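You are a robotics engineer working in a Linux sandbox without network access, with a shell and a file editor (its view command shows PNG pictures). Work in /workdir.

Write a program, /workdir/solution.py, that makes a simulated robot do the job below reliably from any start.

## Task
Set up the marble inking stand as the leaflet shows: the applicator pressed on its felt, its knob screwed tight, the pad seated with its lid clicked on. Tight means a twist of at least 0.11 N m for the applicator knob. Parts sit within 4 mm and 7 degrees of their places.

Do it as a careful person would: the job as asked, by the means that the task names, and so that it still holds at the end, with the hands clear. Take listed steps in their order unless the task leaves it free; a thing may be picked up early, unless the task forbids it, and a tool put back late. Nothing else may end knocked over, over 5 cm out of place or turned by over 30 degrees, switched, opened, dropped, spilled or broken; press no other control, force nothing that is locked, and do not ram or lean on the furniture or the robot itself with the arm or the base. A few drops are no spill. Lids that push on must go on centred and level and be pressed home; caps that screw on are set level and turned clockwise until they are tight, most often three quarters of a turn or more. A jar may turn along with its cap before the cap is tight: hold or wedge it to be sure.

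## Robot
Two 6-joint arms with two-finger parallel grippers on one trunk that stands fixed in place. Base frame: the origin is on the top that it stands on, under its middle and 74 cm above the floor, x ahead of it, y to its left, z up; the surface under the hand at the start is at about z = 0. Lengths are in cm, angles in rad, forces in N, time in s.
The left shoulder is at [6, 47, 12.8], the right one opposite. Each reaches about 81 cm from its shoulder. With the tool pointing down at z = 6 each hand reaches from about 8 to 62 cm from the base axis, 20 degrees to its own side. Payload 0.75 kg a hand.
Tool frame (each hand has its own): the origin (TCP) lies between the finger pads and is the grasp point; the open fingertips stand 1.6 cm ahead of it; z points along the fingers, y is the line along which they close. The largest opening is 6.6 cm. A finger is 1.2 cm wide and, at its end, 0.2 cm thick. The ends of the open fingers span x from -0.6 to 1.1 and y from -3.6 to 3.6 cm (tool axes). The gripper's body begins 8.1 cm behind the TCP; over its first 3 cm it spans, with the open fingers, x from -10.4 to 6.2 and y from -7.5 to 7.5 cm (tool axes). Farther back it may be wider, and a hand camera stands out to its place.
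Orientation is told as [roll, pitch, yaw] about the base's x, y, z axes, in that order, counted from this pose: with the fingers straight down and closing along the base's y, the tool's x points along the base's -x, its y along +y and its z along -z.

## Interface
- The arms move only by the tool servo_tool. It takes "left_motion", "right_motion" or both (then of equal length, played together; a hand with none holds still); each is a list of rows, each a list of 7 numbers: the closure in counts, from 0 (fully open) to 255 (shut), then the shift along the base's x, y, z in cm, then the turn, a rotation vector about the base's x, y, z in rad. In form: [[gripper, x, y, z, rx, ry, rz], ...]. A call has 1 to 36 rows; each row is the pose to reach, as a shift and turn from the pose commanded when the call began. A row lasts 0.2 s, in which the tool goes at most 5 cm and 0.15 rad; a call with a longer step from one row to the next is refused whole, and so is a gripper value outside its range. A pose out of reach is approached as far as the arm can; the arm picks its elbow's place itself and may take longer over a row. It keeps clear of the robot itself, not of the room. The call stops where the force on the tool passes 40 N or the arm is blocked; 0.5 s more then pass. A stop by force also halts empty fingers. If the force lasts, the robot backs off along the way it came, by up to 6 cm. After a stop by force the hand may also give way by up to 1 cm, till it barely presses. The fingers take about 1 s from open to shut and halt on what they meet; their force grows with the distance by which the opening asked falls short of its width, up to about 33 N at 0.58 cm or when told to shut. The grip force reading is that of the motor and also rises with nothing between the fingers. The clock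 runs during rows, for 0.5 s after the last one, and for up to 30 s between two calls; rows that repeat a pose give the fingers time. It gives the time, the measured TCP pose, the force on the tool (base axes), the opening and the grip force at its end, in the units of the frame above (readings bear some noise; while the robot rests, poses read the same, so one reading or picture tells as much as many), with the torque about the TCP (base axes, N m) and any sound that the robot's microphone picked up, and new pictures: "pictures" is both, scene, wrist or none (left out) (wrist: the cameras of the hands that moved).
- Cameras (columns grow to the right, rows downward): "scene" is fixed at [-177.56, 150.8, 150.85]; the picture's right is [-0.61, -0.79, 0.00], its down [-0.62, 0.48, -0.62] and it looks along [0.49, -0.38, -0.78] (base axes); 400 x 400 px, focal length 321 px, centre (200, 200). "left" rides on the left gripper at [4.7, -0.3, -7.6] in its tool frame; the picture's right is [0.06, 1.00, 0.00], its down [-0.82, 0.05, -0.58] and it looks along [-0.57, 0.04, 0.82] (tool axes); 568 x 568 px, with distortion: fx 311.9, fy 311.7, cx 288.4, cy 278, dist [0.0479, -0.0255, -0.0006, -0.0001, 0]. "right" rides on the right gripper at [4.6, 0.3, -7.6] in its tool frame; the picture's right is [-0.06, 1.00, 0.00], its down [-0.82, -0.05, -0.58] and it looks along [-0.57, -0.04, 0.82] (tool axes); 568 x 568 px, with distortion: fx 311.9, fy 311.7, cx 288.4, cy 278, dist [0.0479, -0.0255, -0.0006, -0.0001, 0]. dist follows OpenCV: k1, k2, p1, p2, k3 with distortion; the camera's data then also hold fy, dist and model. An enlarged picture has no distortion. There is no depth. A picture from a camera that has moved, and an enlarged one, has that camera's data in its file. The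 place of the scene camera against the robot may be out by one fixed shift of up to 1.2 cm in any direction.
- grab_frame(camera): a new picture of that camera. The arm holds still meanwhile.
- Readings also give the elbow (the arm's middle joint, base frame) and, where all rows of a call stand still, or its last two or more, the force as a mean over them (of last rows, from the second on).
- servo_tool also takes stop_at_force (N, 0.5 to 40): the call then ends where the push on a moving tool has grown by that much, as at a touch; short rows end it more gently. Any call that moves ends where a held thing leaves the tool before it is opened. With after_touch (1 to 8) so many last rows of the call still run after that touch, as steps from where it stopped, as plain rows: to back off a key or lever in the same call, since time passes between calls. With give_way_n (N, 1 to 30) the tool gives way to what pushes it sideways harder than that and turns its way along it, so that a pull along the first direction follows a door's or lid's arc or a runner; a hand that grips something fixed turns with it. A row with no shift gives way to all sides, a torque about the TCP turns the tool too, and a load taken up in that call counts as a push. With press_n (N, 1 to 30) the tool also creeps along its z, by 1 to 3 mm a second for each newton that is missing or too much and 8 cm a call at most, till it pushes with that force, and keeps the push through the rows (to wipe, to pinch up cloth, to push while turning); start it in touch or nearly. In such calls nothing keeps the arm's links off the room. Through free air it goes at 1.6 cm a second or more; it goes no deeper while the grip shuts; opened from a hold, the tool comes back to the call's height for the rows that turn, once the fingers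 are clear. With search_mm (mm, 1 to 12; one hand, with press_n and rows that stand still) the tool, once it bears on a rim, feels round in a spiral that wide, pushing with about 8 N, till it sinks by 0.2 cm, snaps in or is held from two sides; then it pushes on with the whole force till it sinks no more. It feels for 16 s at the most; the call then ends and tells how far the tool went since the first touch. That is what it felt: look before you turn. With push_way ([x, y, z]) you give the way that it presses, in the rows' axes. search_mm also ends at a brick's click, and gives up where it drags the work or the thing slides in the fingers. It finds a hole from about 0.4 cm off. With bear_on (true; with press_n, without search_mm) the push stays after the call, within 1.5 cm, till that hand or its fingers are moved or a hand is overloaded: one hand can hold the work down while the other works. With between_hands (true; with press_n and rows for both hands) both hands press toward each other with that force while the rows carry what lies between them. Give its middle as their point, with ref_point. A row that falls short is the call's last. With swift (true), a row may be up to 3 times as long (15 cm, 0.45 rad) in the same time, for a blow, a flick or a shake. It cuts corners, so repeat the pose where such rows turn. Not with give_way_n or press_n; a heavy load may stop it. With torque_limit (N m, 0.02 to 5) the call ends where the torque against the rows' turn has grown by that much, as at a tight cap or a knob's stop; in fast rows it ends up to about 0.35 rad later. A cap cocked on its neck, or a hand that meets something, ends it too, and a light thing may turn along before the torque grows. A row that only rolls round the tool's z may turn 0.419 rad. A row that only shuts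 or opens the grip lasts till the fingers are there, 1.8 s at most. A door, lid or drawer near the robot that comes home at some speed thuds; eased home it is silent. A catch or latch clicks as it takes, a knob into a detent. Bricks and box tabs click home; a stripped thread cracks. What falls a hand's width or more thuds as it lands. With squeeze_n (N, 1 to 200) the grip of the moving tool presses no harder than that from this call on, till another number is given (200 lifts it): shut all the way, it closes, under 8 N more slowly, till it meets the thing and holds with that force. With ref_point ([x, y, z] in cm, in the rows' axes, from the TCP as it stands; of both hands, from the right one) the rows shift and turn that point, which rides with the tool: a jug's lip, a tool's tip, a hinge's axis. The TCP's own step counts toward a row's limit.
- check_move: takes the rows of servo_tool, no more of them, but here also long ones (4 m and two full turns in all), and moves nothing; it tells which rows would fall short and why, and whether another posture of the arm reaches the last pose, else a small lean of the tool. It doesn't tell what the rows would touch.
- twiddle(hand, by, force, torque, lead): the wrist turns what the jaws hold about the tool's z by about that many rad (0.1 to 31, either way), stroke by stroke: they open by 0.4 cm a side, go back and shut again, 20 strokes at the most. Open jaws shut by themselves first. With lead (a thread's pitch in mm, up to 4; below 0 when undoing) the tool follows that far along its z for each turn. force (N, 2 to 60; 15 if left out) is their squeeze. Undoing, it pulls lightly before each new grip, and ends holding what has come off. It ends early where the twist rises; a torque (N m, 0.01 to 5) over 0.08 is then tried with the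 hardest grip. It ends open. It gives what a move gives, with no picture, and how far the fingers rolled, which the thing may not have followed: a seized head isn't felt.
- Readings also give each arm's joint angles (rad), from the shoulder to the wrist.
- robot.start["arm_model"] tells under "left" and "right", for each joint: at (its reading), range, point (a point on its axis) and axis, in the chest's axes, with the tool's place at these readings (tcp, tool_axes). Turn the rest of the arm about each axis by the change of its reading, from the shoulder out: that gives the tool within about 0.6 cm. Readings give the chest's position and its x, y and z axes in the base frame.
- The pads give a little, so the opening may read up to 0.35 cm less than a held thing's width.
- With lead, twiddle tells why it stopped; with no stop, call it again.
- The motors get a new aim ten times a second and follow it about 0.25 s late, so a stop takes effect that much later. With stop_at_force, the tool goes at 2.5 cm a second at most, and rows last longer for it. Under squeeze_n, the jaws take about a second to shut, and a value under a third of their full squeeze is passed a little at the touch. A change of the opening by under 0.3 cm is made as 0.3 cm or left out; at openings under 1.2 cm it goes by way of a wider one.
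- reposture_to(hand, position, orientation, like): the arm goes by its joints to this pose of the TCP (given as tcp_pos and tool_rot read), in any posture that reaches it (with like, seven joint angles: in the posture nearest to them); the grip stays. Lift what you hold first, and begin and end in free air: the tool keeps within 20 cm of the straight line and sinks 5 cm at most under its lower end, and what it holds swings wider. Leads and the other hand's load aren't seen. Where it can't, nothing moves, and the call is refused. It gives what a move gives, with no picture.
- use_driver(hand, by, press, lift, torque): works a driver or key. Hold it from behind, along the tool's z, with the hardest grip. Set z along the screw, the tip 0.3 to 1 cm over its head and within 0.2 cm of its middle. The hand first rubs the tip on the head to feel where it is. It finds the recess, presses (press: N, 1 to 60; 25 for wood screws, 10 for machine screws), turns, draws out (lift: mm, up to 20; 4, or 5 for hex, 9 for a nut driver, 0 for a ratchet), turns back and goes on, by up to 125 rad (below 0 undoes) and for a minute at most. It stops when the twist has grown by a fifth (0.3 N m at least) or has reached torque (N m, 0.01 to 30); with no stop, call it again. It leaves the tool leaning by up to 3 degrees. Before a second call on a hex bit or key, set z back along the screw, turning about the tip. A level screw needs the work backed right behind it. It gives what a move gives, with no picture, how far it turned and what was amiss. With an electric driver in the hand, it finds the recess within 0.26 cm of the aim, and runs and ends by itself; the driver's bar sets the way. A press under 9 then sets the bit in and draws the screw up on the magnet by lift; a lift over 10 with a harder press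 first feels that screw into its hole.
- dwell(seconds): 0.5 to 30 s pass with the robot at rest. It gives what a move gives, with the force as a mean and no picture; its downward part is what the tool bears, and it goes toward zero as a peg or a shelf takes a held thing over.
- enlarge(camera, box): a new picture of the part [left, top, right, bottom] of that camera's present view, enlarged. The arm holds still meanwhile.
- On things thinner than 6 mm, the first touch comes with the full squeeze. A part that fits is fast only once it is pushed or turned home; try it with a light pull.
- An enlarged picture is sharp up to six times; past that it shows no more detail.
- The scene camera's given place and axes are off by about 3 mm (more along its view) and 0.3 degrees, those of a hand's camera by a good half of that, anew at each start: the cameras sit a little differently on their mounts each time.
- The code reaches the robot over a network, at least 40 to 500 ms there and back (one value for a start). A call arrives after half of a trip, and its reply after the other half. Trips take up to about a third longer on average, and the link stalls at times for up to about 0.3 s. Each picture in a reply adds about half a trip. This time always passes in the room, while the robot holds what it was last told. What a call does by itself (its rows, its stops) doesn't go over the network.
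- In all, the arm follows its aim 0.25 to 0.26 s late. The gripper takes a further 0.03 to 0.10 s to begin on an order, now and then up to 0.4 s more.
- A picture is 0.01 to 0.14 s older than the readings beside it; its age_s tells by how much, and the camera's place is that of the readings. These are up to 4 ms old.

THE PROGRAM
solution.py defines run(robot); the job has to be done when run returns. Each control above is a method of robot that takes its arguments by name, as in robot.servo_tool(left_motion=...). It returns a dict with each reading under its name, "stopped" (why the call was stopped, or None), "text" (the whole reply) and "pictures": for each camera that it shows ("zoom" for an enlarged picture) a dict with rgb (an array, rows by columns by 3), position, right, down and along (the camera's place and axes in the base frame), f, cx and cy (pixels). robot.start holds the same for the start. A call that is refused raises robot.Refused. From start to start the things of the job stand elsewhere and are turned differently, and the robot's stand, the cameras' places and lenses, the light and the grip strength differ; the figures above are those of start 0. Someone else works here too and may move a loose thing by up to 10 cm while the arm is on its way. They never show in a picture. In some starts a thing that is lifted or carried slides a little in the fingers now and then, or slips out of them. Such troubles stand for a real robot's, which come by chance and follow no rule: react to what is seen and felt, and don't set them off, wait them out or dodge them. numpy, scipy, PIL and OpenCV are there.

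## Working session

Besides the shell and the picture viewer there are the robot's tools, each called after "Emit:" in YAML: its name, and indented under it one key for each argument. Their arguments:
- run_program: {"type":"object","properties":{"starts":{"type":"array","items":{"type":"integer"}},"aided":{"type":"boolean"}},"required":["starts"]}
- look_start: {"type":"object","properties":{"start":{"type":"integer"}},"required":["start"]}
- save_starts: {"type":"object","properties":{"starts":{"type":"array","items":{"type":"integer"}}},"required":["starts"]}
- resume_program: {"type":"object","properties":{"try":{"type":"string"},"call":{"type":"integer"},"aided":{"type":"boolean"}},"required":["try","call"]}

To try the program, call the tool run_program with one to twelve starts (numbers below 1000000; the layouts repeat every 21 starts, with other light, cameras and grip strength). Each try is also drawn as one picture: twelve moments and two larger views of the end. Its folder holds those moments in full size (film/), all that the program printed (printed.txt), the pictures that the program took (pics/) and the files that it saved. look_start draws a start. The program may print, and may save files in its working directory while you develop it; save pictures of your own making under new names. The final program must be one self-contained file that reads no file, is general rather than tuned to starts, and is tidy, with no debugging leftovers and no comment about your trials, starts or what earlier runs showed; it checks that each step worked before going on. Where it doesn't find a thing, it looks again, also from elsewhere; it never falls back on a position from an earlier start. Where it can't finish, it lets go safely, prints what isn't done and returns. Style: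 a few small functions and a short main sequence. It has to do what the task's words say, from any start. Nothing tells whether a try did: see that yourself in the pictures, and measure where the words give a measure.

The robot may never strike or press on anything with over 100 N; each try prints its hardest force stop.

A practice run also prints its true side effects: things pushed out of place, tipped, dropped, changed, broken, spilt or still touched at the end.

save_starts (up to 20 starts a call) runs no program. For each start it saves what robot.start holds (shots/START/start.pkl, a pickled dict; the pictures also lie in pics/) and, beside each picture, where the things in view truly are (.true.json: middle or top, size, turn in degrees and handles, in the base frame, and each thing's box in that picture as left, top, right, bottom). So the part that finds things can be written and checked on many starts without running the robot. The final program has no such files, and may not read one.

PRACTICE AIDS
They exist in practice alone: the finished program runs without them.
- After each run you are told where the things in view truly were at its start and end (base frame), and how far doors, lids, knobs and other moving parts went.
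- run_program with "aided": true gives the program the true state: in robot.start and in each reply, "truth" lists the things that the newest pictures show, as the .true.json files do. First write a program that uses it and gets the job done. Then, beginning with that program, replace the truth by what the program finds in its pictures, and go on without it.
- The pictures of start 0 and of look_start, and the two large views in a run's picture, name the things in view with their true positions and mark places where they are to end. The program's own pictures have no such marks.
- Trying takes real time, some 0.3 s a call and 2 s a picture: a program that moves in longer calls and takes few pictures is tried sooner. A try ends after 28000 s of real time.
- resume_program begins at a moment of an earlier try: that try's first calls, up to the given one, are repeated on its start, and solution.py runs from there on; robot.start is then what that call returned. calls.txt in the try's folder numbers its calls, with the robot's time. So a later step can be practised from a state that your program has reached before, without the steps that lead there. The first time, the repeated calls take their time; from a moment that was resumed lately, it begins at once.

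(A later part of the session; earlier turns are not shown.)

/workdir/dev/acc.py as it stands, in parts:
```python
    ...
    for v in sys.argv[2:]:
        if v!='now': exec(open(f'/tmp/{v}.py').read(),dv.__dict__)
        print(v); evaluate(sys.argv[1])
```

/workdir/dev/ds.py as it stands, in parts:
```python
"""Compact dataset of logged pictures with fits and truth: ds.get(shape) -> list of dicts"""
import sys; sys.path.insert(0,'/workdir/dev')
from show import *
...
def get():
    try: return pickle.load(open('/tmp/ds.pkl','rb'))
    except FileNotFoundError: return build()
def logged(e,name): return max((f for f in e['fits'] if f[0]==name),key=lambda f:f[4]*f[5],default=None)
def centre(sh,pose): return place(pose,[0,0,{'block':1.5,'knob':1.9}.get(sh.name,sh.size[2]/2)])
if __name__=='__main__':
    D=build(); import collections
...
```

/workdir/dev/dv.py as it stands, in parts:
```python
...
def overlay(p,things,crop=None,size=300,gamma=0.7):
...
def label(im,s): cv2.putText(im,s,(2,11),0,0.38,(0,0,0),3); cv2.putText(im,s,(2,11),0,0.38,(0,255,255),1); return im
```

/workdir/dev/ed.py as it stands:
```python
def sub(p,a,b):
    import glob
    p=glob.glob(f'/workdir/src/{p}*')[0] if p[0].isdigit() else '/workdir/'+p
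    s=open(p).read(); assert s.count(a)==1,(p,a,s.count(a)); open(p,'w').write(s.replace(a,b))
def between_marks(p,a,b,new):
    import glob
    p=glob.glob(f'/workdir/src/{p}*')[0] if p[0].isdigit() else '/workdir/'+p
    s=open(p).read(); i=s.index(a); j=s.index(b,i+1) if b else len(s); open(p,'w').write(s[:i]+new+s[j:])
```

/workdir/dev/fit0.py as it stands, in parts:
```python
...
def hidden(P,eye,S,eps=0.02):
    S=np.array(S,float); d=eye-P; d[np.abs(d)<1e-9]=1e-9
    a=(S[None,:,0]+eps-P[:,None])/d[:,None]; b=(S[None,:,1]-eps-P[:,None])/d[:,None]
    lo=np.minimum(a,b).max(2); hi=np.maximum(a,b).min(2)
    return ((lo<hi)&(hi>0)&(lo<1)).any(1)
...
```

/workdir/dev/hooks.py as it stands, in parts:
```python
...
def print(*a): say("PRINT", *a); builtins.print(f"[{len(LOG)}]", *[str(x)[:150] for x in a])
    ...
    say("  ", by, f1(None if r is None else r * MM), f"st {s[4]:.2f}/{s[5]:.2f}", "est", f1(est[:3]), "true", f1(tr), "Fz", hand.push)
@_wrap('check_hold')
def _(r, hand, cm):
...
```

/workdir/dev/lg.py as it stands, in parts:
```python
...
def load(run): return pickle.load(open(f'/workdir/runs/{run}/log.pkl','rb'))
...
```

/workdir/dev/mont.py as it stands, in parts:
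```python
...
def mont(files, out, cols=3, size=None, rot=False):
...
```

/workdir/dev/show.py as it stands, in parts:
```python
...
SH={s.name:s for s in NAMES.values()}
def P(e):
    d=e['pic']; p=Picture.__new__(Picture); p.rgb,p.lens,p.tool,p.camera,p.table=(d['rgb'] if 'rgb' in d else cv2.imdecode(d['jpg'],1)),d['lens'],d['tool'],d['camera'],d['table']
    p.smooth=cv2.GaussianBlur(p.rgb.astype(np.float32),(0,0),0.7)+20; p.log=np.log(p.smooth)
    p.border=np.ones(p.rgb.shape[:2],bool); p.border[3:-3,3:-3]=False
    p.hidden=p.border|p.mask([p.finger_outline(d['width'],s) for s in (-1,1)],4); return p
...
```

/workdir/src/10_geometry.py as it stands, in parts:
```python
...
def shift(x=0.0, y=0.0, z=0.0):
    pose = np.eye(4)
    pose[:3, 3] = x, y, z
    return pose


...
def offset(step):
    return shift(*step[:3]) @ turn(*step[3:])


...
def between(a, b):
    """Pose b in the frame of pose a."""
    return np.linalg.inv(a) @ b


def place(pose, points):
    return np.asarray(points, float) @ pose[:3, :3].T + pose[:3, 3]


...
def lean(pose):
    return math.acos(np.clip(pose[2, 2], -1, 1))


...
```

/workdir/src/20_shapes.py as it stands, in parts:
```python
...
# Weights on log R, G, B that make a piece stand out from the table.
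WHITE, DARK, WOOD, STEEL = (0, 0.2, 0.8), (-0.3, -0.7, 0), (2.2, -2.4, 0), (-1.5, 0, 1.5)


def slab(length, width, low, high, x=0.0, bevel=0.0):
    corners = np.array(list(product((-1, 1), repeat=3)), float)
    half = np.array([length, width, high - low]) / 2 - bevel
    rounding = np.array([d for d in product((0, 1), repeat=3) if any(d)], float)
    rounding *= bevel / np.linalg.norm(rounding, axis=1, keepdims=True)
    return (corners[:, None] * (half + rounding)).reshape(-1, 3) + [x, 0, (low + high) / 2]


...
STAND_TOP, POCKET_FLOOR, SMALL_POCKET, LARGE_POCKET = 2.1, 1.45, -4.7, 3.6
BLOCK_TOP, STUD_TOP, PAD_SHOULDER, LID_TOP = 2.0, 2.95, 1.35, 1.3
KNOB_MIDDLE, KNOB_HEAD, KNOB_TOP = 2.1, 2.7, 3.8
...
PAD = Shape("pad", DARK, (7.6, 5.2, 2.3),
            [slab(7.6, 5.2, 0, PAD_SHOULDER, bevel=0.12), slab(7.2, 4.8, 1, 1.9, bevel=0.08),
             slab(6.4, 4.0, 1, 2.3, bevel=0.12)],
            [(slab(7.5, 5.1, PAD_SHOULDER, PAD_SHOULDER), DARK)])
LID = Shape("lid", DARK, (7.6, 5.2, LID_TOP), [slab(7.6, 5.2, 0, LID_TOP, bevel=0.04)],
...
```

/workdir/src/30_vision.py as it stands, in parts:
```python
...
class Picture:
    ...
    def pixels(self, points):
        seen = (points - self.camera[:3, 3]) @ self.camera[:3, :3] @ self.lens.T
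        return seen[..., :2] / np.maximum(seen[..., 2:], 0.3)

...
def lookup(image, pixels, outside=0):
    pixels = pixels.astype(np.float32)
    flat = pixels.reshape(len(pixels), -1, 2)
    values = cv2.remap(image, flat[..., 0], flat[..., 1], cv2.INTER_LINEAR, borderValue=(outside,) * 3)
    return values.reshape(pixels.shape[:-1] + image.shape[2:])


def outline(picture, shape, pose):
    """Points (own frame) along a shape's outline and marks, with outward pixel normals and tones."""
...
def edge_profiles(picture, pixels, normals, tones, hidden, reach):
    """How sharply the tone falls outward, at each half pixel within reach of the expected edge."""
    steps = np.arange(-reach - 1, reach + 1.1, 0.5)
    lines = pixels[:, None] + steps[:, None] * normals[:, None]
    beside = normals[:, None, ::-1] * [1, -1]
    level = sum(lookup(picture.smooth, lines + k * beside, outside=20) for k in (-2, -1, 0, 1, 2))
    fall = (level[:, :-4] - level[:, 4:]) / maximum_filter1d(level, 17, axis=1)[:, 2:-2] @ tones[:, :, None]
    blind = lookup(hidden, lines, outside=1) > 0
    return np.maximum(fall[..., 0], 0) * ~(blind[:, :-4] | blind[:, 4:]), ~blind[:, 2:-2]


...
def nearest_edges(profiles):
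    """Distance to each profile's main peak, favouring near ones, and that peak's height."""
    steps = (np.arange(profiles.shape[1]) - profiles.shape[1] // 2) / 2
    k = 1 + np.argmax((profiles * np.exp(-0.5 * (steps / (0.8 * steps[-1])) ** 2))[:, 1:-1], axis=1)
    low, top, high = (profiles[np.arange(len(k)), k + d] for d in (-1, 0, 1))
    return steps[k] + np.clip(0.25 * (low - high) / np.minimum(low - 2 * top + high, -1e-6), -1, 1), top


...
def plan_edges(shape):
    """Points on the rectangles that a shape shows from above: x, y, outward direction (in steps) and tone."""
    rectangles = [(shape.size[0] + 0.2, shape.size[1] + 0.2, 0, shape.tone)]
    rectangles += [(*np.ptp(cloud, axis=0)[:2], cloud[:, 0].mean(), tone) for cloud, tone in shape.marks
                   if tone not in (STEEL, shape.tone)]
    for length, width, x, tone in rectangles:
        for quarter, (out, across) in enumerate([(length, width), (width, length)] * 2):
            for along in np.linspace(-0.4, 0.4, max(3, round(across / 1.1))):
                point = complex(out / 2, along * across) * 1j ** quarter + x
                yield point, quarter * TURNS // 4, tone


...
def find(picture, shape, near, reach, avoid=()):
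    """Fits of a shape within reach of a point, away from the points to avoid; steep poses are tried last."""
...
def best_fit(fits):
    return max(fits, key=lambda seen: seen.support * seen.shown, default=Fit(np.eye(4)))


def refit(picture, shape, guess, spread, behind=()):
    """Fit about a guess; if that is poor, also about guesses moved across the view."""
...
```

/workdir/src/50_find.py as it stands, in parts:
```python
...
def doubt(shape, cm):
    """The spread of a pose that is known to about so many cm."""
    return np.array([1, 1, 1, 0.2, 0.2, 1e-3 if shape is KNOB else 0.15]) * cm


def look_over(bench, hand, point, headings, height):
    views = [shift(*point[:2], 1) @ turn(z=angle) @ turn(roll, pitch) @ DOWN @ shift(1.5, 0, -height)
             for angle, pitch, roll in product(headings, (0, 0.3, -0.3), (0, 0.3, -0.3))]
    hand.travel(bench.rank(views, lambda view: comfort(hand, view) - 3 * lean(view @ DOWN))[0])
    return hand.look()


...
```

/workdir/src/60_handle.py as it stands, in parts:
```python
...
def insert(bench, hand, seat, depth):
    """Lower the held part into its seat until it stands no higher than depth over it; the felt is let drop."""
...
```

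```bash
cd /workdir; cat > dev/stress.py <<'E'
"""stress.py SHAPE VARIANT...: start fits from guesses moved along the ray; count silent wrong results"""
import sys; sys.path.insert(0,'/workdir/dev')
from ds import *
def along(p,sh,pose,d):
    r=centre(sh,pose)-p.camera[:3,3]; return shift(*d*r/np.linalg.norm(r))@pose
def cases(name):
    try: return pickle.load(open(f'/tmp/st_{name}.pkl','rb'))
    except FileNotFoundError: pass
    sh=SH[name]; C=[]
    for e in get():
        f=logged(e,name)
        if not f or name not in e['truth'] or e['by'] not in('look_over','seize','take','check_hold') or f[4]<0.6: continue
        t=np.array(e['truth'][name]['centre']); p=P(e); pose=f[3]; dz=(centre(sh,pose)-t)[2]
        if abs(dz)>3: continue
        if dz<-0.6:
            r=centre(sh,pose)-p.camera[:3,3]; r/=np.linalg.norm(r)
            pose=max((fit(p,sh,along(p,sh,pose,-(dz+k)/r[2]),doubt(sh,0.3)) for k in (0,0.2,-0.2)),key=lambda s:s.support).pose
            if abs((centre(sh,pose)-t)[2])>0.5: continue
        C.append((e,pose))
    C=[c for i,c in enumerate(C) if c[0]['run'].endswith('6') or i%2==0]
    pickle.dump(C,open(f'/tmp/st_{name}.pkl','wb')); return C
def evaluate(name):
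    sh=SH[name]; R=[]; W=[]; n=0; F=[]; t0=time.time()
    for e,pose in cases(name):
        p=P(e); cm={'look_over':0.5,'check_hold':0.3}.get(e['by'],0.4)
        r=dv.fit(p,sh,pose,doubt(sh,0.2)); R.append((r.support,np.linalg.norm(centre(sh,r.pose)-centre(sh,pose))*10))
        for d in (0.7,1.4):
            s=dv.refit(p,sh,along(p,sh,pose,d),doubt(sh,cm)); n+=1; err=np.linalg.norm(centre(sh,s.pose)-centre(sh,r.pose))
            if err>0.5: W.append(s.support)
        if e['by']=='look_over':
            s=dv.best_fit(dv.find(p,sh,centre(sh,pose),4)); F.append(f"{np.linalg.norm(centre(sh,s.pose)-centre(sh,pose))*10:.0f}({s.support:.2f})")
    R=np.array(R); print(' right: su mean %.2f min %s; moved mm mean %.1f max %.1f'%(R[:,0].mean(),np.sort(R[:,0])[:4],R[:,1].mean(),R[:,1].max()),f'| wrong {len(W)}/{n}',np.sort(W)[::-1][:8],round(time.time()-t0),'s'); print(' find',' '.join(F),flush=True)
if __name__=='__main__':
    for v in sys.argv[2:]:
        if v!='now': exec(open(f'/tmp/{v}.py').read(),dv.__dict__)
        print(v); evaluate(sys.argv[1])
E
cat > /tmp/v1.py <<'E'
def edge_profiles(picture, pixels, normals, tones, hidden, reach):
    steps = np.arange(-reach - 1, reach + 1.1, 0.5)
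    lines = pixels[:, None] + steps[:, None] * normals[:, None]
    beside = normals[:, None, ::-1] * [1, -1]
    level = sum(lookup(picture.smooth, lines + k * beside, outside=20) for k in (-2, -1, 0, 1, 2)) / 5
    floor = np.exp(picture.table) * (tones == DARK).all(axis=1)[:, None, None]
    fall = (level[:, :-4] - level[:, 4:]) / np.maximum(maximum_filter1d(level, 17, axis=1)[:, 2:-2], floor) @ tones[:, :, None]
    blind = lookup(hidden, lines, outside=1) > 0
    return np.maximum(fall[..., 0], 0) * ~(blind[:, :-4] | blind[:, 4:]), ~blind[:, 2:-2]
E
(python3 dev/stress.py pad now v1)
```

```text
now
 right: su mean 0.80 min [0.64 0.65 0.7  0.7 ]; moved mm mean 1.0 max 5.0 | wrong 53/116 [0.92 0.92 0.9  0.88 0.88 0.88 0.87 0.87] 31 s
 find 5(0.90) 1(0.98) 1(0.86) 1(0.86) 1(0.94) 0(0.97) 24(0.76)
v1
 right: su mean 0.78 min [0.5  0.59 0.63 0.69]; moved mm mean 1.0 max 5.0 | wrong 37/116 [0.91 0.83 0.82 0.81 0.81 0.81 0.8  0.8 ] 41 s
 find 5(0.88) 2(0.97) 2(0.83) 1(0.86) 1(0.93) 0(0.97) 25(0.75)
```

```bash
cd /workdir; cat > /tmp/b2.py <<'E'
import sys; sys.path.insert(0,'/workdir/dev')
from stress import *
exec(open('/tmp/v1.py').read(),dv.__dict__)
def measures(p,sh,pose):
    pts,nr,tones=outline(p,sh,pose); px=p.pixels(place(pose,pts)); hid=p.hidden.astype(np.float32)
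    pr,clear=dv.edge_profiles(p,px,nr,tones,hid,3); shown=clear[:,3:10].all(1); m,h=nearest_edges(pr); ok=(abs(m)<1.2)&(h>0.05)
    hull=p.hull(place(pose,np.vstack(sh.pieces))); sil=np.array([cv2.pointPolygonTest(hull,tuple(u),True)<1.5 for u in px])&shown
    scale=312/np.linalg.norm(centre(sh,pose)-p.camera[:3,3])
    out=np.min([(lookup(p.log,(px+k*nr)[:,None])[:,0]-p.table)@-np.array(DARK) for k in (3,3+0.1*scale,3+0.2*scale)],axis=0)
    W,_=dv.edge_profiles(p,px,nr,tones,hid,int(3+0.5*scale)); mid=W.shape[1]//2; outer=W[:,mid+4:].max(1)
    return [ok[shown].mean(),(ok*h)[sil].mean(),(ok&(h>outer))[sil].mean(),(ok&(out>-0.6))[sil].mean(),(ok&(h>0.7*outer))[sil].mean()]
sh=PAD; R=[];Wr=[];pair=[]
for e,pose in cases('pad'):
    p=P(e); r=dv.fit(p,sh,pose,doubt(sh,0.2)); a=measures(p,sh,r.pose); R.append(a)
    for d in (0.7,1.4):
        s=dv.fit(p,sh,along(p,sh,pose,d),doubt(sh,0.3))
        if np.linalg.norm(centre(sh,s.pose)-centre(sh,r.pose))>0.5: b=measures(p,sh,s.pose); Wr.append(b); pair.append(np.array(a)-b)
R,Wr,pair=map(np.array,(R,Wr,pair)); print(len(R),len(Wr))
for q in (0,5,20,50): print('right',q,np.percentile(R,q,axis=0))
for q in (100,95,80,50): print('wrong',q,np.percentile(Wr,q,axis=0))
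print('pair wins',(pair>0).mean(0), pair.min(0))
E
python3 /tmp/b2.py
```

```text
58 47
right 0 [0.51 0.1  0.49 0.36 0.54]
right 5 [0.68 0.13 0.62 0.46 0.63]
right 20 [0.73 0.16 0.69 0.58 0.7 ]
right 50 [0.76 0.22 0.76 0.7  0.76]
wrong 100 [0.87 0.28 0.81 0.78 0.92]
wrong 95 [0.81 0.25 0.75 0.63 0.8 ]
wrong 80 [0.78 0.21 0.68 0.57 0.74]
wrong 50 [0.69 0.18 0.59 0.52 0.64]
pair wins [0.74 0.81 0.83 0.83 0.72] [-0.2  -0.04 -0.19 -0.18 -0.2 ]
```

```bash
cd /workdir; cat > /tmp/b3.py <<'E'
import sys; sys.path.insert(0,'/workdir/dev')
from stress import *
exec(open('/tmp/v1.py').read(),dv.__dict__)
sh=PAD; ims=[]; seen=set()
for e,pose in cases('pad'):
    p=P(e); r=dv.fit(p,sh,pose,doubt(sh,0.2))
    for d in (0.7,1.4):
        s=dv.fit(p,sh,along(p,sh,pose,d),doubt(sh,0.3)); err=np.linalg.norm(centre(sh,s.pose)-centre(sh,r.pose))
        if err>0.5 and s.support>0.72 and (e['run'],e['by']) not in seen and len(ims)<12:
            seen.add((e['run'],e['by'])); ims.append(label(overlay(p,[(sh,r.pose),(sh,s.pose)],size=390),f"{e['run']} {e['n']} {r.support:.2f} {s.support:.2f} {err*10:.0f}mm {math.degrees(lean(between(r.pose,s.pose))):.0f}deg"))
mont(ims,'/tmp/m.png',4)
E
python3 /tmp/b3.py
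```

```text
(no output)
```

View /tmp/m.png

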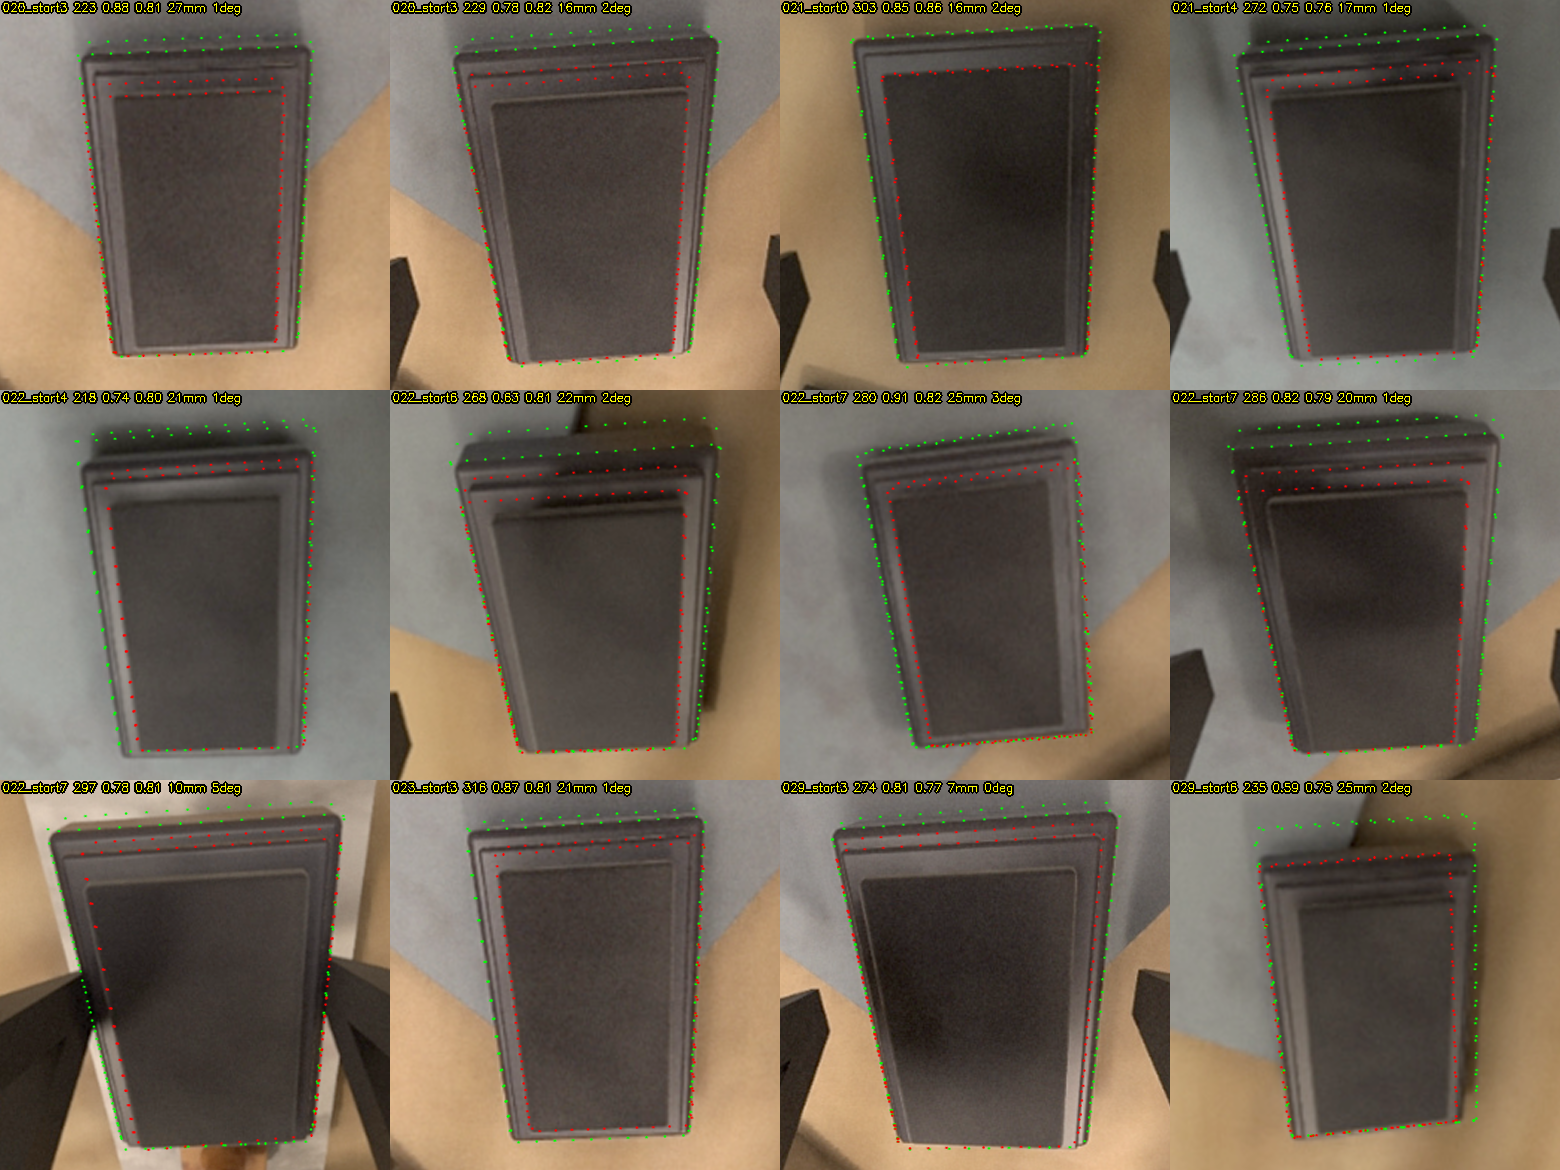

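```bash
cd /workdir; cat > dev/stress.py <<'E'
"""stress.py SHAPE VARIANT...: start fits from guesses moved along the ray; judge by the true height"""
import sys; sys.path.insert(0,'/workdir/dev')
from ds import *
def along(p,sh,pose,d):
    r=centre(sh,pose)-p.camera[:3,3]; return shift(*d*r/np.linalg.norm(r))@pose
def cases(name):
    sh=SH[name]; C=[]
    for e in get():
        f=logged(e,name)
        if not f or name not in e['truth'] or e['by'] not in('look_over','seize','take','check_hold') or f[4]<0.6: continue
        t=np.array(e['truth'][name]['centre']); pose=f[3]; dz=(centre(sh,pose)-t)[2]+0.12
        if abs(dz)>3: continue
        r=centre(sh,pose)-e['pic']['camera'][:3,3]; C.append((e,shift(*-dz*r/r[2]*(abs(dz)>0.3))@pose,t[2]-0.12))
    return [c for i,c in enumerate(C) if c[0]['run'].endswith('6') or c[0]['by']=='look_over' or i%2==0]
def evaluate(name):
    sh=SH[name]; R=[]; W=[]; F=[]; B=[]; t0=time.time()
    for e,pose,z in cases(name):
        p=P(e); cm={'look_over':0.5,'check_hold':0.3}.get(e['by'],0.4); S=[]
        for d in (-0.8,0,0.8,1.6):
            s=dv.fit(p,sh,along(p,sh,pose,d),doubt(sh,cm)); S.append((s.support,(centre(sh,s.pose)[2]-z)*10))
            (R if abs(S[-1][1])<4.5 else W).append(s.support)
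        B.append(max(S)[1])
        if e['by']=='look_over':
            s=dv.best_fit(dv.find(p,sh,centre(sh,pose),4)); F.append(f"{(centre(sh,s.pose)[2]-z)*10:.0f}({s.support:.2f})")
    B=np.array(B); print(f' right {len(R)}',np.percentile(R,[0,5,20,50]),f'| wrong {len(W)}',np.percentile(W or [0],[100,90,75,50]),'| best-of dz sd %.1f'%B.std(),np.sort(abs(B))[-3:],round(time.time()-t0),'s'); print(' find',' '.join(F),flush=True)
if __name__=='__main__':
    for v in sys.argv[2:]:
        if v!='now': exec(open(f'/tmp/{v}.py').read(),dv.__dict__)
        print(v); evaluate(sys.argv[1])
E
cat > /tmp/c1.py <<'E'
PAD.marks=[(slab(7.5, 5.1, PAD_SHOULDER, PAD_SHOULDER), DARK),(slab(6.4, 4.0, 1.9, 2.3,bevel=0.1), DARK)]
E
cat > /tmp/c2.py <<'E'
PAD.marks=[(slab(7.5, 5.1, PAD_SHOULDER, PAD_SHOULDER), DARK),(slab(6.4, 4.0, 1.9, 2.3,bevel=0.1), DARK),(slab(7.2, 4.8, PAD_SHOULDER, 1.9,bevel=0.08), DARK)]
E
cat > /tmp/c3.py <<'E'
PAD.marks=[(slab(6.4, 4.0, 1.9, 2.3,bevel=0.1), DARK)]
E
(python3 dev/stress.py pad now c1 > /tmp/o1 &  python3 dev/stress.py pad c2 c3 > /tmp/o2; wait); cat /tmp/o1 /tmp/o2
```

```text
now
 right 197 [0.57 0.71 0.75 0.8 ] | wrong 83 [0.93 0.89 0.86 0.81] | best-of dz sd 6.9 [16.63 17.56 26.66] 64 s
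 find 2(0.90) 0(0.98) 1(0.98) 0(0.86) 3(0.82) -19(0.79) 6(0.86) 5(0.94) -2(0.99) 2(0.90) 6(0.82) -0(0.97) -1(0.96) 1(0.90) -17(0.76) -1(0.99)
c1
 right 204 [0.5  0.54 0.6  0.67] | wrong 76 [0.78 0.73 0.65 0.6 ] | best-of dz sd 5.0 [12.3  14.65 17.82] 119 s
 find 4(0.77) 1(0.75) 3(0.71) 1(0.72) 3(0.73) 10(0.63) 8(0.81) 6(0.77) -1(0.77) 4(0.78) 5(0.78) 1(0.73) -0(0.80) 4(0.82) 10(0.63) -1(0.76)
c2
 right 201 [0.48 0.55 0.58 0.63] | wrong 79 [0.75 0.67 0.65 0.6 ] | best-of dz sd 4.7 [15.09 18.83 19.  ] 155 s
 find 5(0.66) 2(0.64) 1(0.62) 0(0.67) 2(0.68) 8(0.67) 8(0.69) 4(0.74) -11(0.63) 4(0.69) 3(0.76) 1(0.65) 1(0.69) 3(0.67) -19(0.65) 0(0.68)
c3
 right 201 [0.39 0.54 0.61 0.7 ] | wrong 79 [0.84 0.73 0.69 0.6 ] | best-of dz sd 4.6 [14.43 15.64 18.66] 52 s
 find 3(0.72) -0(0.75) 3(0.75) -14(0.80) -13(0.84) 8(0.72) 4(0.70) -11(0.82) -0(0.78) 3(0.74) 3(0.82) 1(0.72) -0(0.73) 3(0.73) -19(0.71) -0(0.77)
```

```bash
cd /workdir; cat > /tmp/b4.py <<'E'
import sys; sys.path.insert(0,'/workdir/dev')
from stress import *
exec(open('/tmp/c2.py').read(),dv.__dict__)
sh=PAD; ims=[]; seen=set()
for e in get():
    f=logged(e,'pad')
    if f and e['by']=='check_hold' and e['run'] not in seen and e['run'] in ('029_start0','029_start1','029_start3','029_start9','022_start7','022_start4'):
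        seen.add(e['run']); p=P(e); ims.append(label(overlay(p,[(sh,f[3])],size=520,gamma=0.55),f"{e['run']} {e['n']}"))
mont(ims,'/tmp/m.png',3)
E
python3 /tmp/b4.py
```

```text
(no output)
```

View /tmp/m.png

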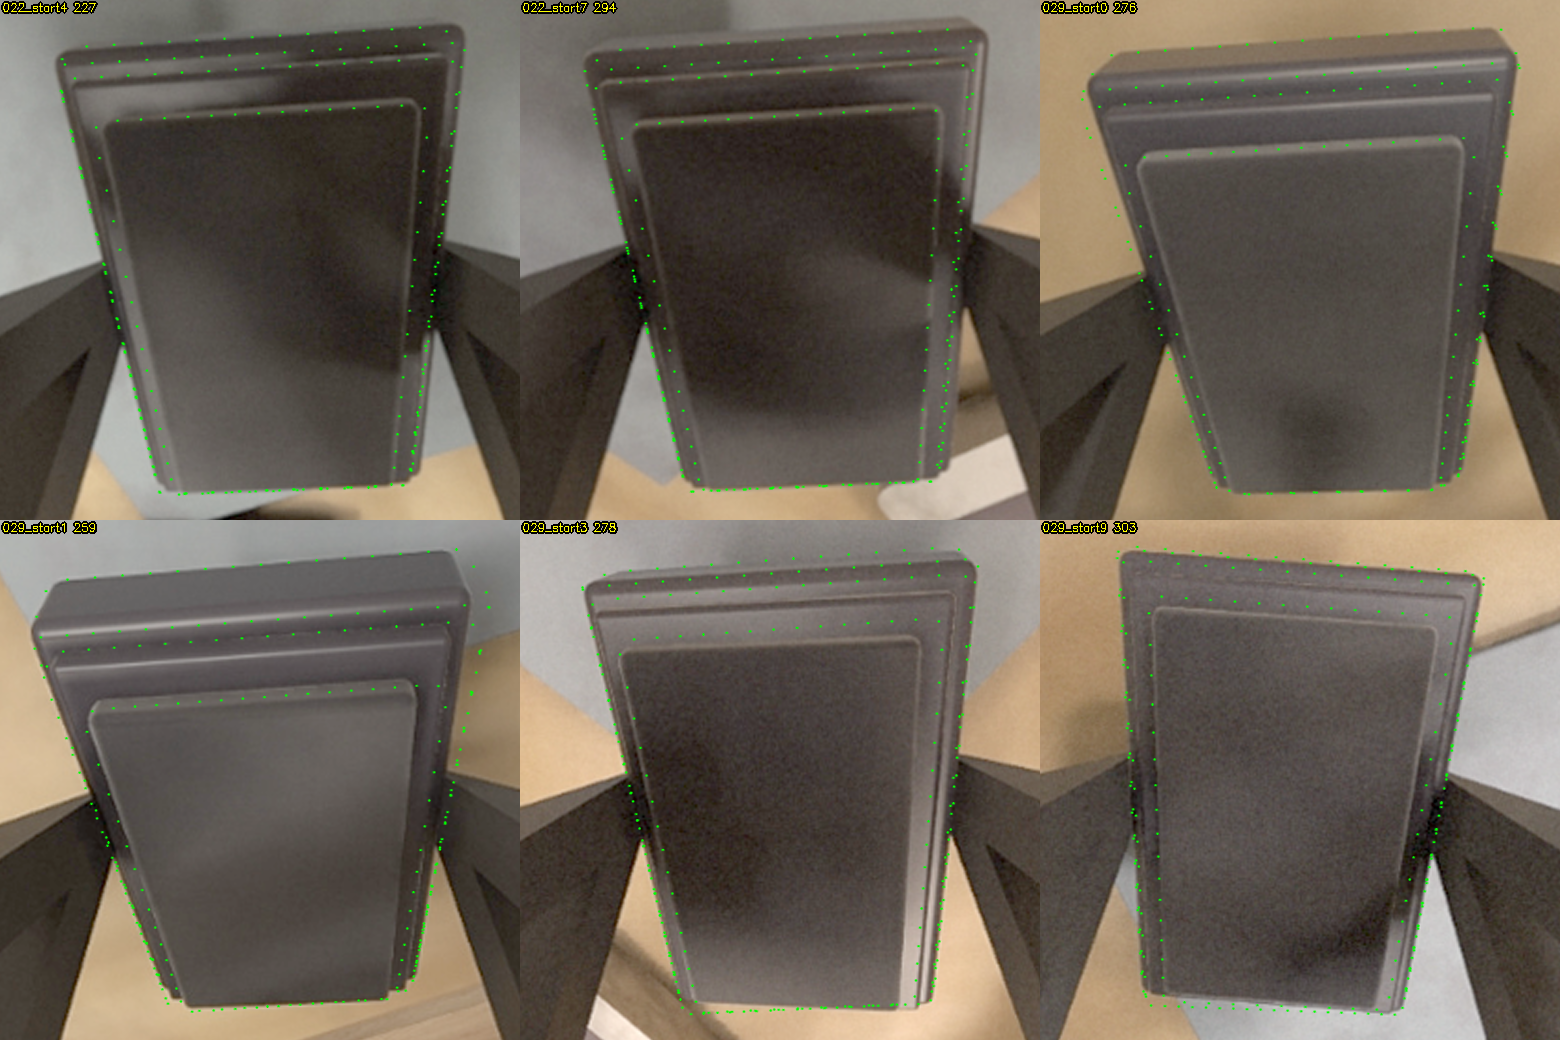

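```bash
cd /workdir; cat > /tmp/b5.py <<'E'
import sys; sys.path.insert(0,'/workdir/dev')
from stress import *
ims=[]
for e in get():
    if (e['run'],e['n']) in (('029_start1',259),('029_start0',276),('029_start3',278)):
        p=P(e); f=logged(e,'pad')
        for c in ([-3.8,2.6,1.35],[3.8,2.6,1.35]),([-3.8,-2.6,1.35],[3.8,-2.6,1.35]):
            u=min(p.pixels(place(f[3],c)),key=lambda u:u[1]); u=u+[25*np.sign(284-u[0]),25]
            ims.append(overlay(p,[],crop=(*u,55),size=500,gamma=0.55))
mont(ims[0::2]+ims[1::2],'/tmp/m.png',3)
E
python3 /tmp/b5.py
```

```text
(no output)
```

View /tmp/m.png

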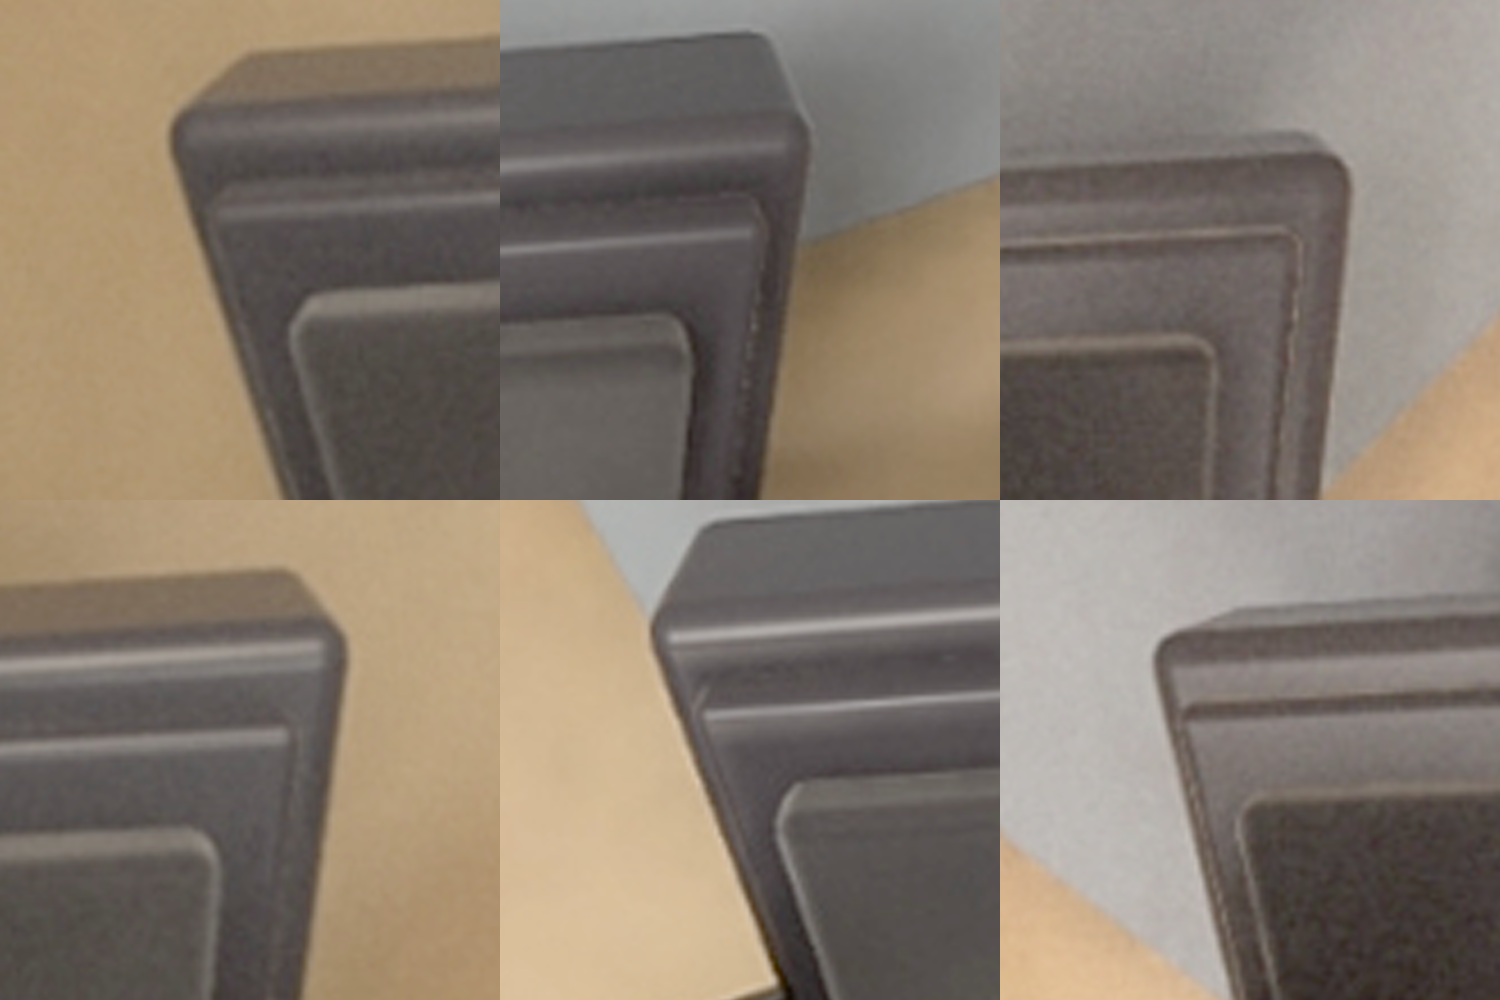

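```bash
cd /workdir; cat > /tmp/e1.py <<'E'
EITHER=(0.3,0.7,0)
def edge_profiles(picture, pixels, normals, tones, hidden, reach):
    steps = np.arange(-reach - 1, reach + 1.1, 0.5)
    lines = pixels[:, None] + steps[:, None] * normals[:, None]
    beside = normals[:, None, ::-1] * [1, -1]
    level = sum(lookup(picture.smooth, lines + k * beside, outside=20) for k in (-2, -1, 0, 1, 2))
    fall = ((level[:, :-4] - level[:, 4:]) / maximum_filter1d(level, 17, axis=1)[:, 2:-2] @ tones[:, :, None])[..., 0]
    fall = np.maximum(fall, -fall * (tones == EITHER).all(axis=1, keepdims=True))
    blind = lookup(hidden, lines, outside=1) > 0
    return fall * ~(blind[:, :-4] | blind[:, 4:]), ~blind[:, 2:-2]
def set_pad(b1,h1,i2,h2,b2,i3,h3,b3):
    PAD.pieces=[slab(7.6,5.2,0,h1,bevel=b1),slab(7.6-2*i2,5.2-2*i2,1,h2,bevel=b2),slab(7.6-2*i3,5.2-2*i3,1,h3,bevel=b3)]
    PAD.marks=[(slab(7.6-2*i3,5.2-2*i3,h2-b3,h3,bevel=b3),EITHER)]
E
cat > /tmp/b6.py <<'E'
import sys; sys.path.insert(0,'/workdir/dev')
from stress import *
exec(open('/tmp/e1.py').read(),dv.__dict__)
C=[(P(e),pose,z,e) for e,pose,z in cases('pad') if e['by']!='look_over' and not e['run'].endswith('6') and np.linalg.norm(centre(PAD,pose)-e['pic']['camera'][:3,3])<14]
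C=C[int(sys.argv[1])::2]; print(len(C)); poses=[c[1] for c in C]
def polish(p,pose):
    hid=p.hidden.astype(np.float32); spread=doubt(PAD,0.5)
    for reach in (5,3,3):
        pts,nr,tones=outline(p,PAD,pose); px=p.pixels(place(pose,pts))
        sl=np.stack([((p.pixels(place(pose@offset(1e-4*a),pts))-px)*nr).sum(1) for a in np.eye(6)],1)/1e-4
        pr,cl=dv.edge_profiles(p,px,nr,tones,hid,reach); sh=cl[:,2*reach-3:2*reach+4].all(1); m,h=nearest_edges(pr); st=np.zeros(6)
        for _ in range(5):
            w=sh*np.minimum(h/0.1,1)**2/(1+((m-sl@st)/1.0)**2)**2; st=np.linalg.solve(sl.T*w@sl+np.diag(spread**-2),sl.T@(w*m))
        pose=pose@offset(st)
    return pose,(np.minimum(h/0.1,1)/(1+((m-sl@st)/0.8)**2))[sh].mean()
def score(x,keep=False):
    dv.set_pad(*x); R=[polish(c[0],q) for c,q in zip(C,poses)]
    if keep: poses[:]=[r[0] for r in R]
    return np.mean([r[1] for r in R])
x=np.array([0.15,1.4,0.2,1.9,0.08,0.6,2.3,0.12]); dv.set_pad(*x)
poses[:]=[max((dv.fit(c[0],PAD,along(c[0],PAD,c[1],d),doubt(PAD,0.3)) for d in(0,-0.2,0.2)),key=lambda s:s.support).pose for c in C]
for step in (0.08,0.08,0.05,0.05,0.03,0.03,0.015):
    b=score(x,True)
    for i in range(len(x)):
        for s in (step,-step):
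            y=x.copy(); y[i]+=s*(2 if i in(1,3,6) else 1 if i!=2 and i!=5 else 0.5)
            if y[i]>0 and (v:=score(y))>b: x,b=y,v; break
    print(x.round(3),round(b,3),'dz %.1f %.1f'%(lambda d:(np.mean(d),np.std(d)))([10*(centre(PAD,q)[2]-c[2]) for c,q in zip(C,poses)]),flush=True)
E
export OMP_NUM_THREADS=1 OPENBLAS_NUM_THREADS=1; (python3 /tmp/b6.py 0 > /tmp/o1 & python3 /tmp/b6.py 1 > /tmp/o2; wait); cat /tmp/o1 /tmp/o2
```

```text
17
[0.07 1.4  0.24 1.9  0.08 0.64 2.3  0.12] 0.669 dz -0.1 1.8
[0.07 1.4  0.28 1.9  0.08 0.68 2.3  0.04] 0.721 dz -0.7 1.6
[0.07 1.4  0.3  1.9  0.08 0.68 2.3  0.04] 0.731 dz -0.9 1.6
[0.07 1.4  0.28 1.9  0.08 0.68 2.3  0.04] 0.733 dz -0.9 1.7
[0.07 1.4  0.28 1.9  0.08 0.68 2.3  0.04] 0.733 dz -1.0 1.8
[0.07 1.4  0.28 1.9  0.08 0.68 2.3  0.01] 0.732 dz -1.0 1.8
[0.06 1.4  0.27 1.9  0.08 0.68 2.3  0.01] 0.734 dz -1.1 1.8
16
[0.07 1.56 0.24 1.9  0.08 0.64 2.3  0.04] 0.684 dz -1.6 1.6
[0.07 1.56 0.28 1.9  0.08 0.64 2.3  0.04] 0.702 dz -2.1 2.1
[0.07 1.56 0.28 1.9  0.08 0.64 2.3  0.04] 0.702 dz -2.1 2.2
[0.07 1.56 0.28 1.9  0.08 0.64 2.3  0.04] 0.702 dz -2.1 2.2
[0.1  1.56 0.28 1.9  0.08 0.66 2.3  0.01] 0.705 dz -2.1 2.2
[0.07 1.56 0.28 1.9  0.08 0.67 2.3  0.01] 0.708 dz -2.1 2.2
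[0.07 1.56 0.29 1.9  0.08 0.67 2.3  0.01] 0.709 dz -2.1 2.2
```

```bash
cd /workdir; sed -i 's/^x=np.array(.*); dv.set_pad/x=np.array([0.15,1.4,0.3,1.9,0.08,0.69,2.3,0.06]); dv.set_pad/; s/for i in range(len(x)):/for i in range(2,len(x)):/; s/for step in (0.08,0.08,0.05,0.05,0.03,0.03,0.015)/for step in (0.05,0.05,0.05,0.03,0.03,0.03,0.015,0.015)/' /tmp/b6.py; export OMP_NUM_THREADS=1 OPENBLAS_NUM_THREADS=1; (python3 /tmp/b6.py 0 > /tmp/o1 & python3 /tmp/b6.py 1 > /tmp/o2; wait); tail -qn 3 /tmp/o1 /tmp/o2
cat > /tmp/e2.py <<'E'
exec(open('/tmp/e1.py').read()); set_pad(0.15,1.4,0.31,1.9,0.08,0.7,2.3,0.04)
E
cat > /tmp/e3.py <<'E'
exec(open('/tmp/e1.py').read()); set_pad(0.15,1.4,0.31,1.9,0.08,0.7,2.3,0.04); PAD.marks.append((slab(6.98,4.58,1.4,1.9,bevel=0.04),EITHER))
E
(python3 dev/stress.py pad e2 > /tmp/o1 &  python3 dev/stress.py pad e3 > /tmp/o2; wait); cat /tmp/o1 /tmp/o2
```

```text
[0.15 1.4  0.35 1.84 0.08 0.71 2.3  0.06] 0.756 dz 0.1 1.7
[0.15 1.4  0.35 1.84 0.1  0.72 2.3  0.07] 0.758 dz 0.1 1.7
[0.15 1.4  0.36 1.84 0.1  0.72 2.3  0.07] 0.759 dz 0.3 1.6
[0.15 1.4  0.35 1.9  0.13 0.71 2.3  0.16] 0.743 dz -0.4 1.1
[0.15 1.4  0.35 1.9  0.13 0.71 2.3  0.16] 0.743 dz -0.4 1.1
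[0.15 1.4  0.35 1.9  0.13 0.71 2.3  0.16] 0.743 dz -0.4 1.1
e2
 right 236 [0.61 0.71 0.78 0.82] | wrong 44 [0.83 0.76 0.71 0.61] | best-of dz sd 2.3 [6.15 6.66 8.22] 28 s
 find -3(0.83) 3(0.95) 1(0.84) 2(0.79) 1(0.75) 8(0.82) 9(0.76) 5(0.83) -3(0.85) -3(0.82) 5(0.75) 2(0.85) -2(0.99) -3(0.89) 8(0.82) -2(0.83)
e3
 right 219 [0.58 0.64 0.68 0.74] | wrong 61 [0.77 0.73 0.68 0.61] | best-of dz sd 2.6 [7.65 7.97 8.64] 31 s
 find -7(0.00) 1(0.00) 1(0.64) -7(0.00) -7(0.00) -4(0.00) -49(0.55) -7(0.00) -2(0.76) -7(0.00) -12(0.48) 1(0.00) -0(0.82) -7(0.00) -4(0.00) -2(0.78)
```

```bash
cd /workdir; python3 - <<'E'
import sys; sys.path.insert(0,'dev')
from ed import *
sub('20','''WHITE, DARK, WOOD, STEEL = (0, 0.2, 0.8), (-0.3, -0.7, 0), (2.2, -2.4, 0), (-1.5, 0, 1.5)
''','''WHITE, DARK, WOOD, STEEL = (0, 0.2, 0.8), (-0.3, -0.7, 0), (2.2, -2.4, 0), (-1.5, 0, 1.5)
EITHER = (0.3, 0.7, 0)    # lighter or darker, as the light falls
''')
sub('20','''            [slab(7.6, 5.2, 0, PAD_SHOULDER, bevel=0.12), slab(7.2, 4.8, 1, 1.9, bevel=0.08),
             slab(6.4, 4.0, 1, 2.3, bevel=0.12)],
            [(slab(7.5, 5.1, PAD_SHOULDER, PAD_SHOULDER), DARK)])''','''            [slab(7.6, 5.2, 0, PAD_SHOULDER, bevel=0.15), slab(6.9, 4.5, 1, 1.9, bevel=0.12),
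             slab(6.2, 3.8, 1, 2.3, bevel=0.1)],
            [(slab(6.2, 3.8, 1.8, 2.3, bevel=0.1), EITHER)])''')
sub('20','2.0, 2.95, 1.35, 1.3','2.0, 2.95, 1.4, 1.3')
sub('30','''    fall = (level[:, :-4] - level[:, 4:]) / maximum_filter1d(level, 17, axis=1)[:, 2:-2] @ tones[:, :, None]
    blind = lookup(hidden, lines, outside=1) > 0
    return np.maximum(fall[..., 0], 0) * ~(blind[:, :-4] | blind[:, 4:]), ~blind[:, 2:-2]''','''    fall = ((level[:, :-4] - level[:, 4:]) / maximum_filter1d(level, 17, axis=1)[:, 2:-2] @ tones[:, :, None])[..., 0]
    fall = np.maximum(fall, -fall * (tones == EITHER).all(axis=1, keepdims=True))
    blind = lookup(hidden, lines, outside=1) > 0
    return fall * ~(blind[:, :-4] | blind[:, 4:]), ~blind[:, 2:-2]''')
sub('30','if tone not in (STEEL, shape.tone)]','if tone not in (STEEL, EITHER)]')
E
rm -f /tmp/acc_*.pkl; export OMP_NUM_THREADS=1 OPENBLAS_NUM_THREADS=1; cat > /tmp/s2.py <<'E'
PAD.marks=PAD.marks+[(slab(7.5, 5.1, PAD_SHOULDER, PAD_SHOULDER,), EITHER)]
E
(python3 dev/stress.py pad now s2 > /tmp/o1 &  python3 dev/acc.py pad now s2 > /tmp/o2; wait); cat /tmp/o1 /tmp/o2 | cut -c1-170
```

```text
now
 right 239 [0.63 0.72 0.79 0.84] | wrong 41 [0.86 0.81 0.72 0.62] | best-of dz sd 2.2 [4.39 7.36 8.33] 25 s
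 find -4(0.83) 4(0.84) 0(0.90) -4(0.81) -4(0.77) 8(0.87) 2(0.83) -3(0.82) -3(0.96) -4(0.82) 2(0.85) 3(0.89) -2(0.98) -4(0.82) 9(0.87) -3(0.92)
s2
 right 231 [0.63 0.71 0.76 0.82] | wrong 49 [0.83 0.81 0.68 0.64] | best-of dz sd 2.2 [4.77 9.15 9.78] 37 s
 find 1(0.84) 1(0.86) 2(0.91) 1(0.79) -1(0.76) 10(0.83) 4(0.85) 5(0.81) -2(0.92) 1(0.79) 3(0.82) 1(0.88) -1(0.99) 1(0.84) 9(0.83) -2(0.89)
now
   020_start3 [-0.6  0.5 -0.6] 1 su [0.86 0.89 0.89] tips [5.8 0.  8.8] rot [0.3 1.1]
   021_start0 [ 0.3 -0.6 -1.2] 2 su [0.93 0.87 0.83 0.83] tips [4.5 0.1 7.9] rot [ 0.4 -0.5]
   021_start4 [-1.8 -0.3 -1.4] 2 su [0.88 0.69 0.69 0.71] tips [-4.1 -0.1  6.3] rot [-0.1  1.2]
   022_start4 [-1.6 -0.5 -1.7] 2 su [0.77 0.79] tips [-3.7 -0.2  6.6] rot [0.1 0.4]
   022_start6 [-0.3  0.4  3.1] 7 su [0.91 0.91 0.88] tips [0.8 0.1 4.9] rot [-0.1  0. ]
   022_start7 [-0.9 -0.  -0.4] 1 su [0.83 0.89] tips [-5.8  0.2  7.6] rot [0.1 1. ]
   023_start3 [-0.3 -0.2 -1. ] 1 su [0.89 0.87] tips [-4.5 -0.1  7.3] rot [ 0.3 -0.5]
   029_start0 [-0.2 -0.3 -0.6] 1 su [0.9  0.78] tips [4.2 0.  8. ] rot [-0.1 -0.9]
   029_start1 [-0.9 -0.3 -0.2] 1 su [0.98 0.8 ] tips [-5.4  0.  10.1] rot [ 1.1 -0.9]
mean [-0.7  -0.14 -0.45] sd [0.64 0.37 1.34] su 0.84 0.69
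s2
   020_start3 [-0.6  0.5 -0.5] 1 su [0.79 0.82 0.83] tips [ 5.7 -0.   8.7] rot [0.2 0.9]
   021_start0 [ 0.3 -0.7 -1.1] 2 su [0.83 0.82 0.77 0.78] tips [4.5 0.1 7.8] rot [ 0.4 -0.5]
   021_start4 [-1.9 -0.1 -0.8] 2 su [0.7  0.74 0.71 0.71] tips [-4.2  0.1  5.7] rot [-0.2  1.4]
   022_start4 [-1.6 -0.2 -0.9] 2 su [0.73 0.81] tips [-3.6  0.1  5.8] rot [0.1 1.2]
   022_start6 [-0.3  0.4  3.1] 7 su [0.82 0.81 0.82] tips [0.8 0.1 4.9] rot [-0.2  0.5]
   022_start7 [-1.6 -0.2 -0.9] 1 su [0.76 0.84] tips [-6.4  0.   8.2] rot [-0.1  0.5]
   023_start3 [-0.3 -0.2 -1. ] 1 su [0.83 0.79] tips [-4.5 -0.1  7.3] rot [ 0.3 -0.6]
   029_start0 [-0.2 -0.4 -0.5] 1 su [0.91 0.73] tips [4.2 0.1 7.9] rot [-0.1 -1.1]
   029_start1 [-0.9 -0.4 -0.3] 1 su [0.97 0.77] tips [-5.4 -0.  10.1] rot [ 1.1 -0.8]
mean [-0.78 -0.12 -0.31] sd [0.71 0.36 1.23] su 0.8 0.7
```

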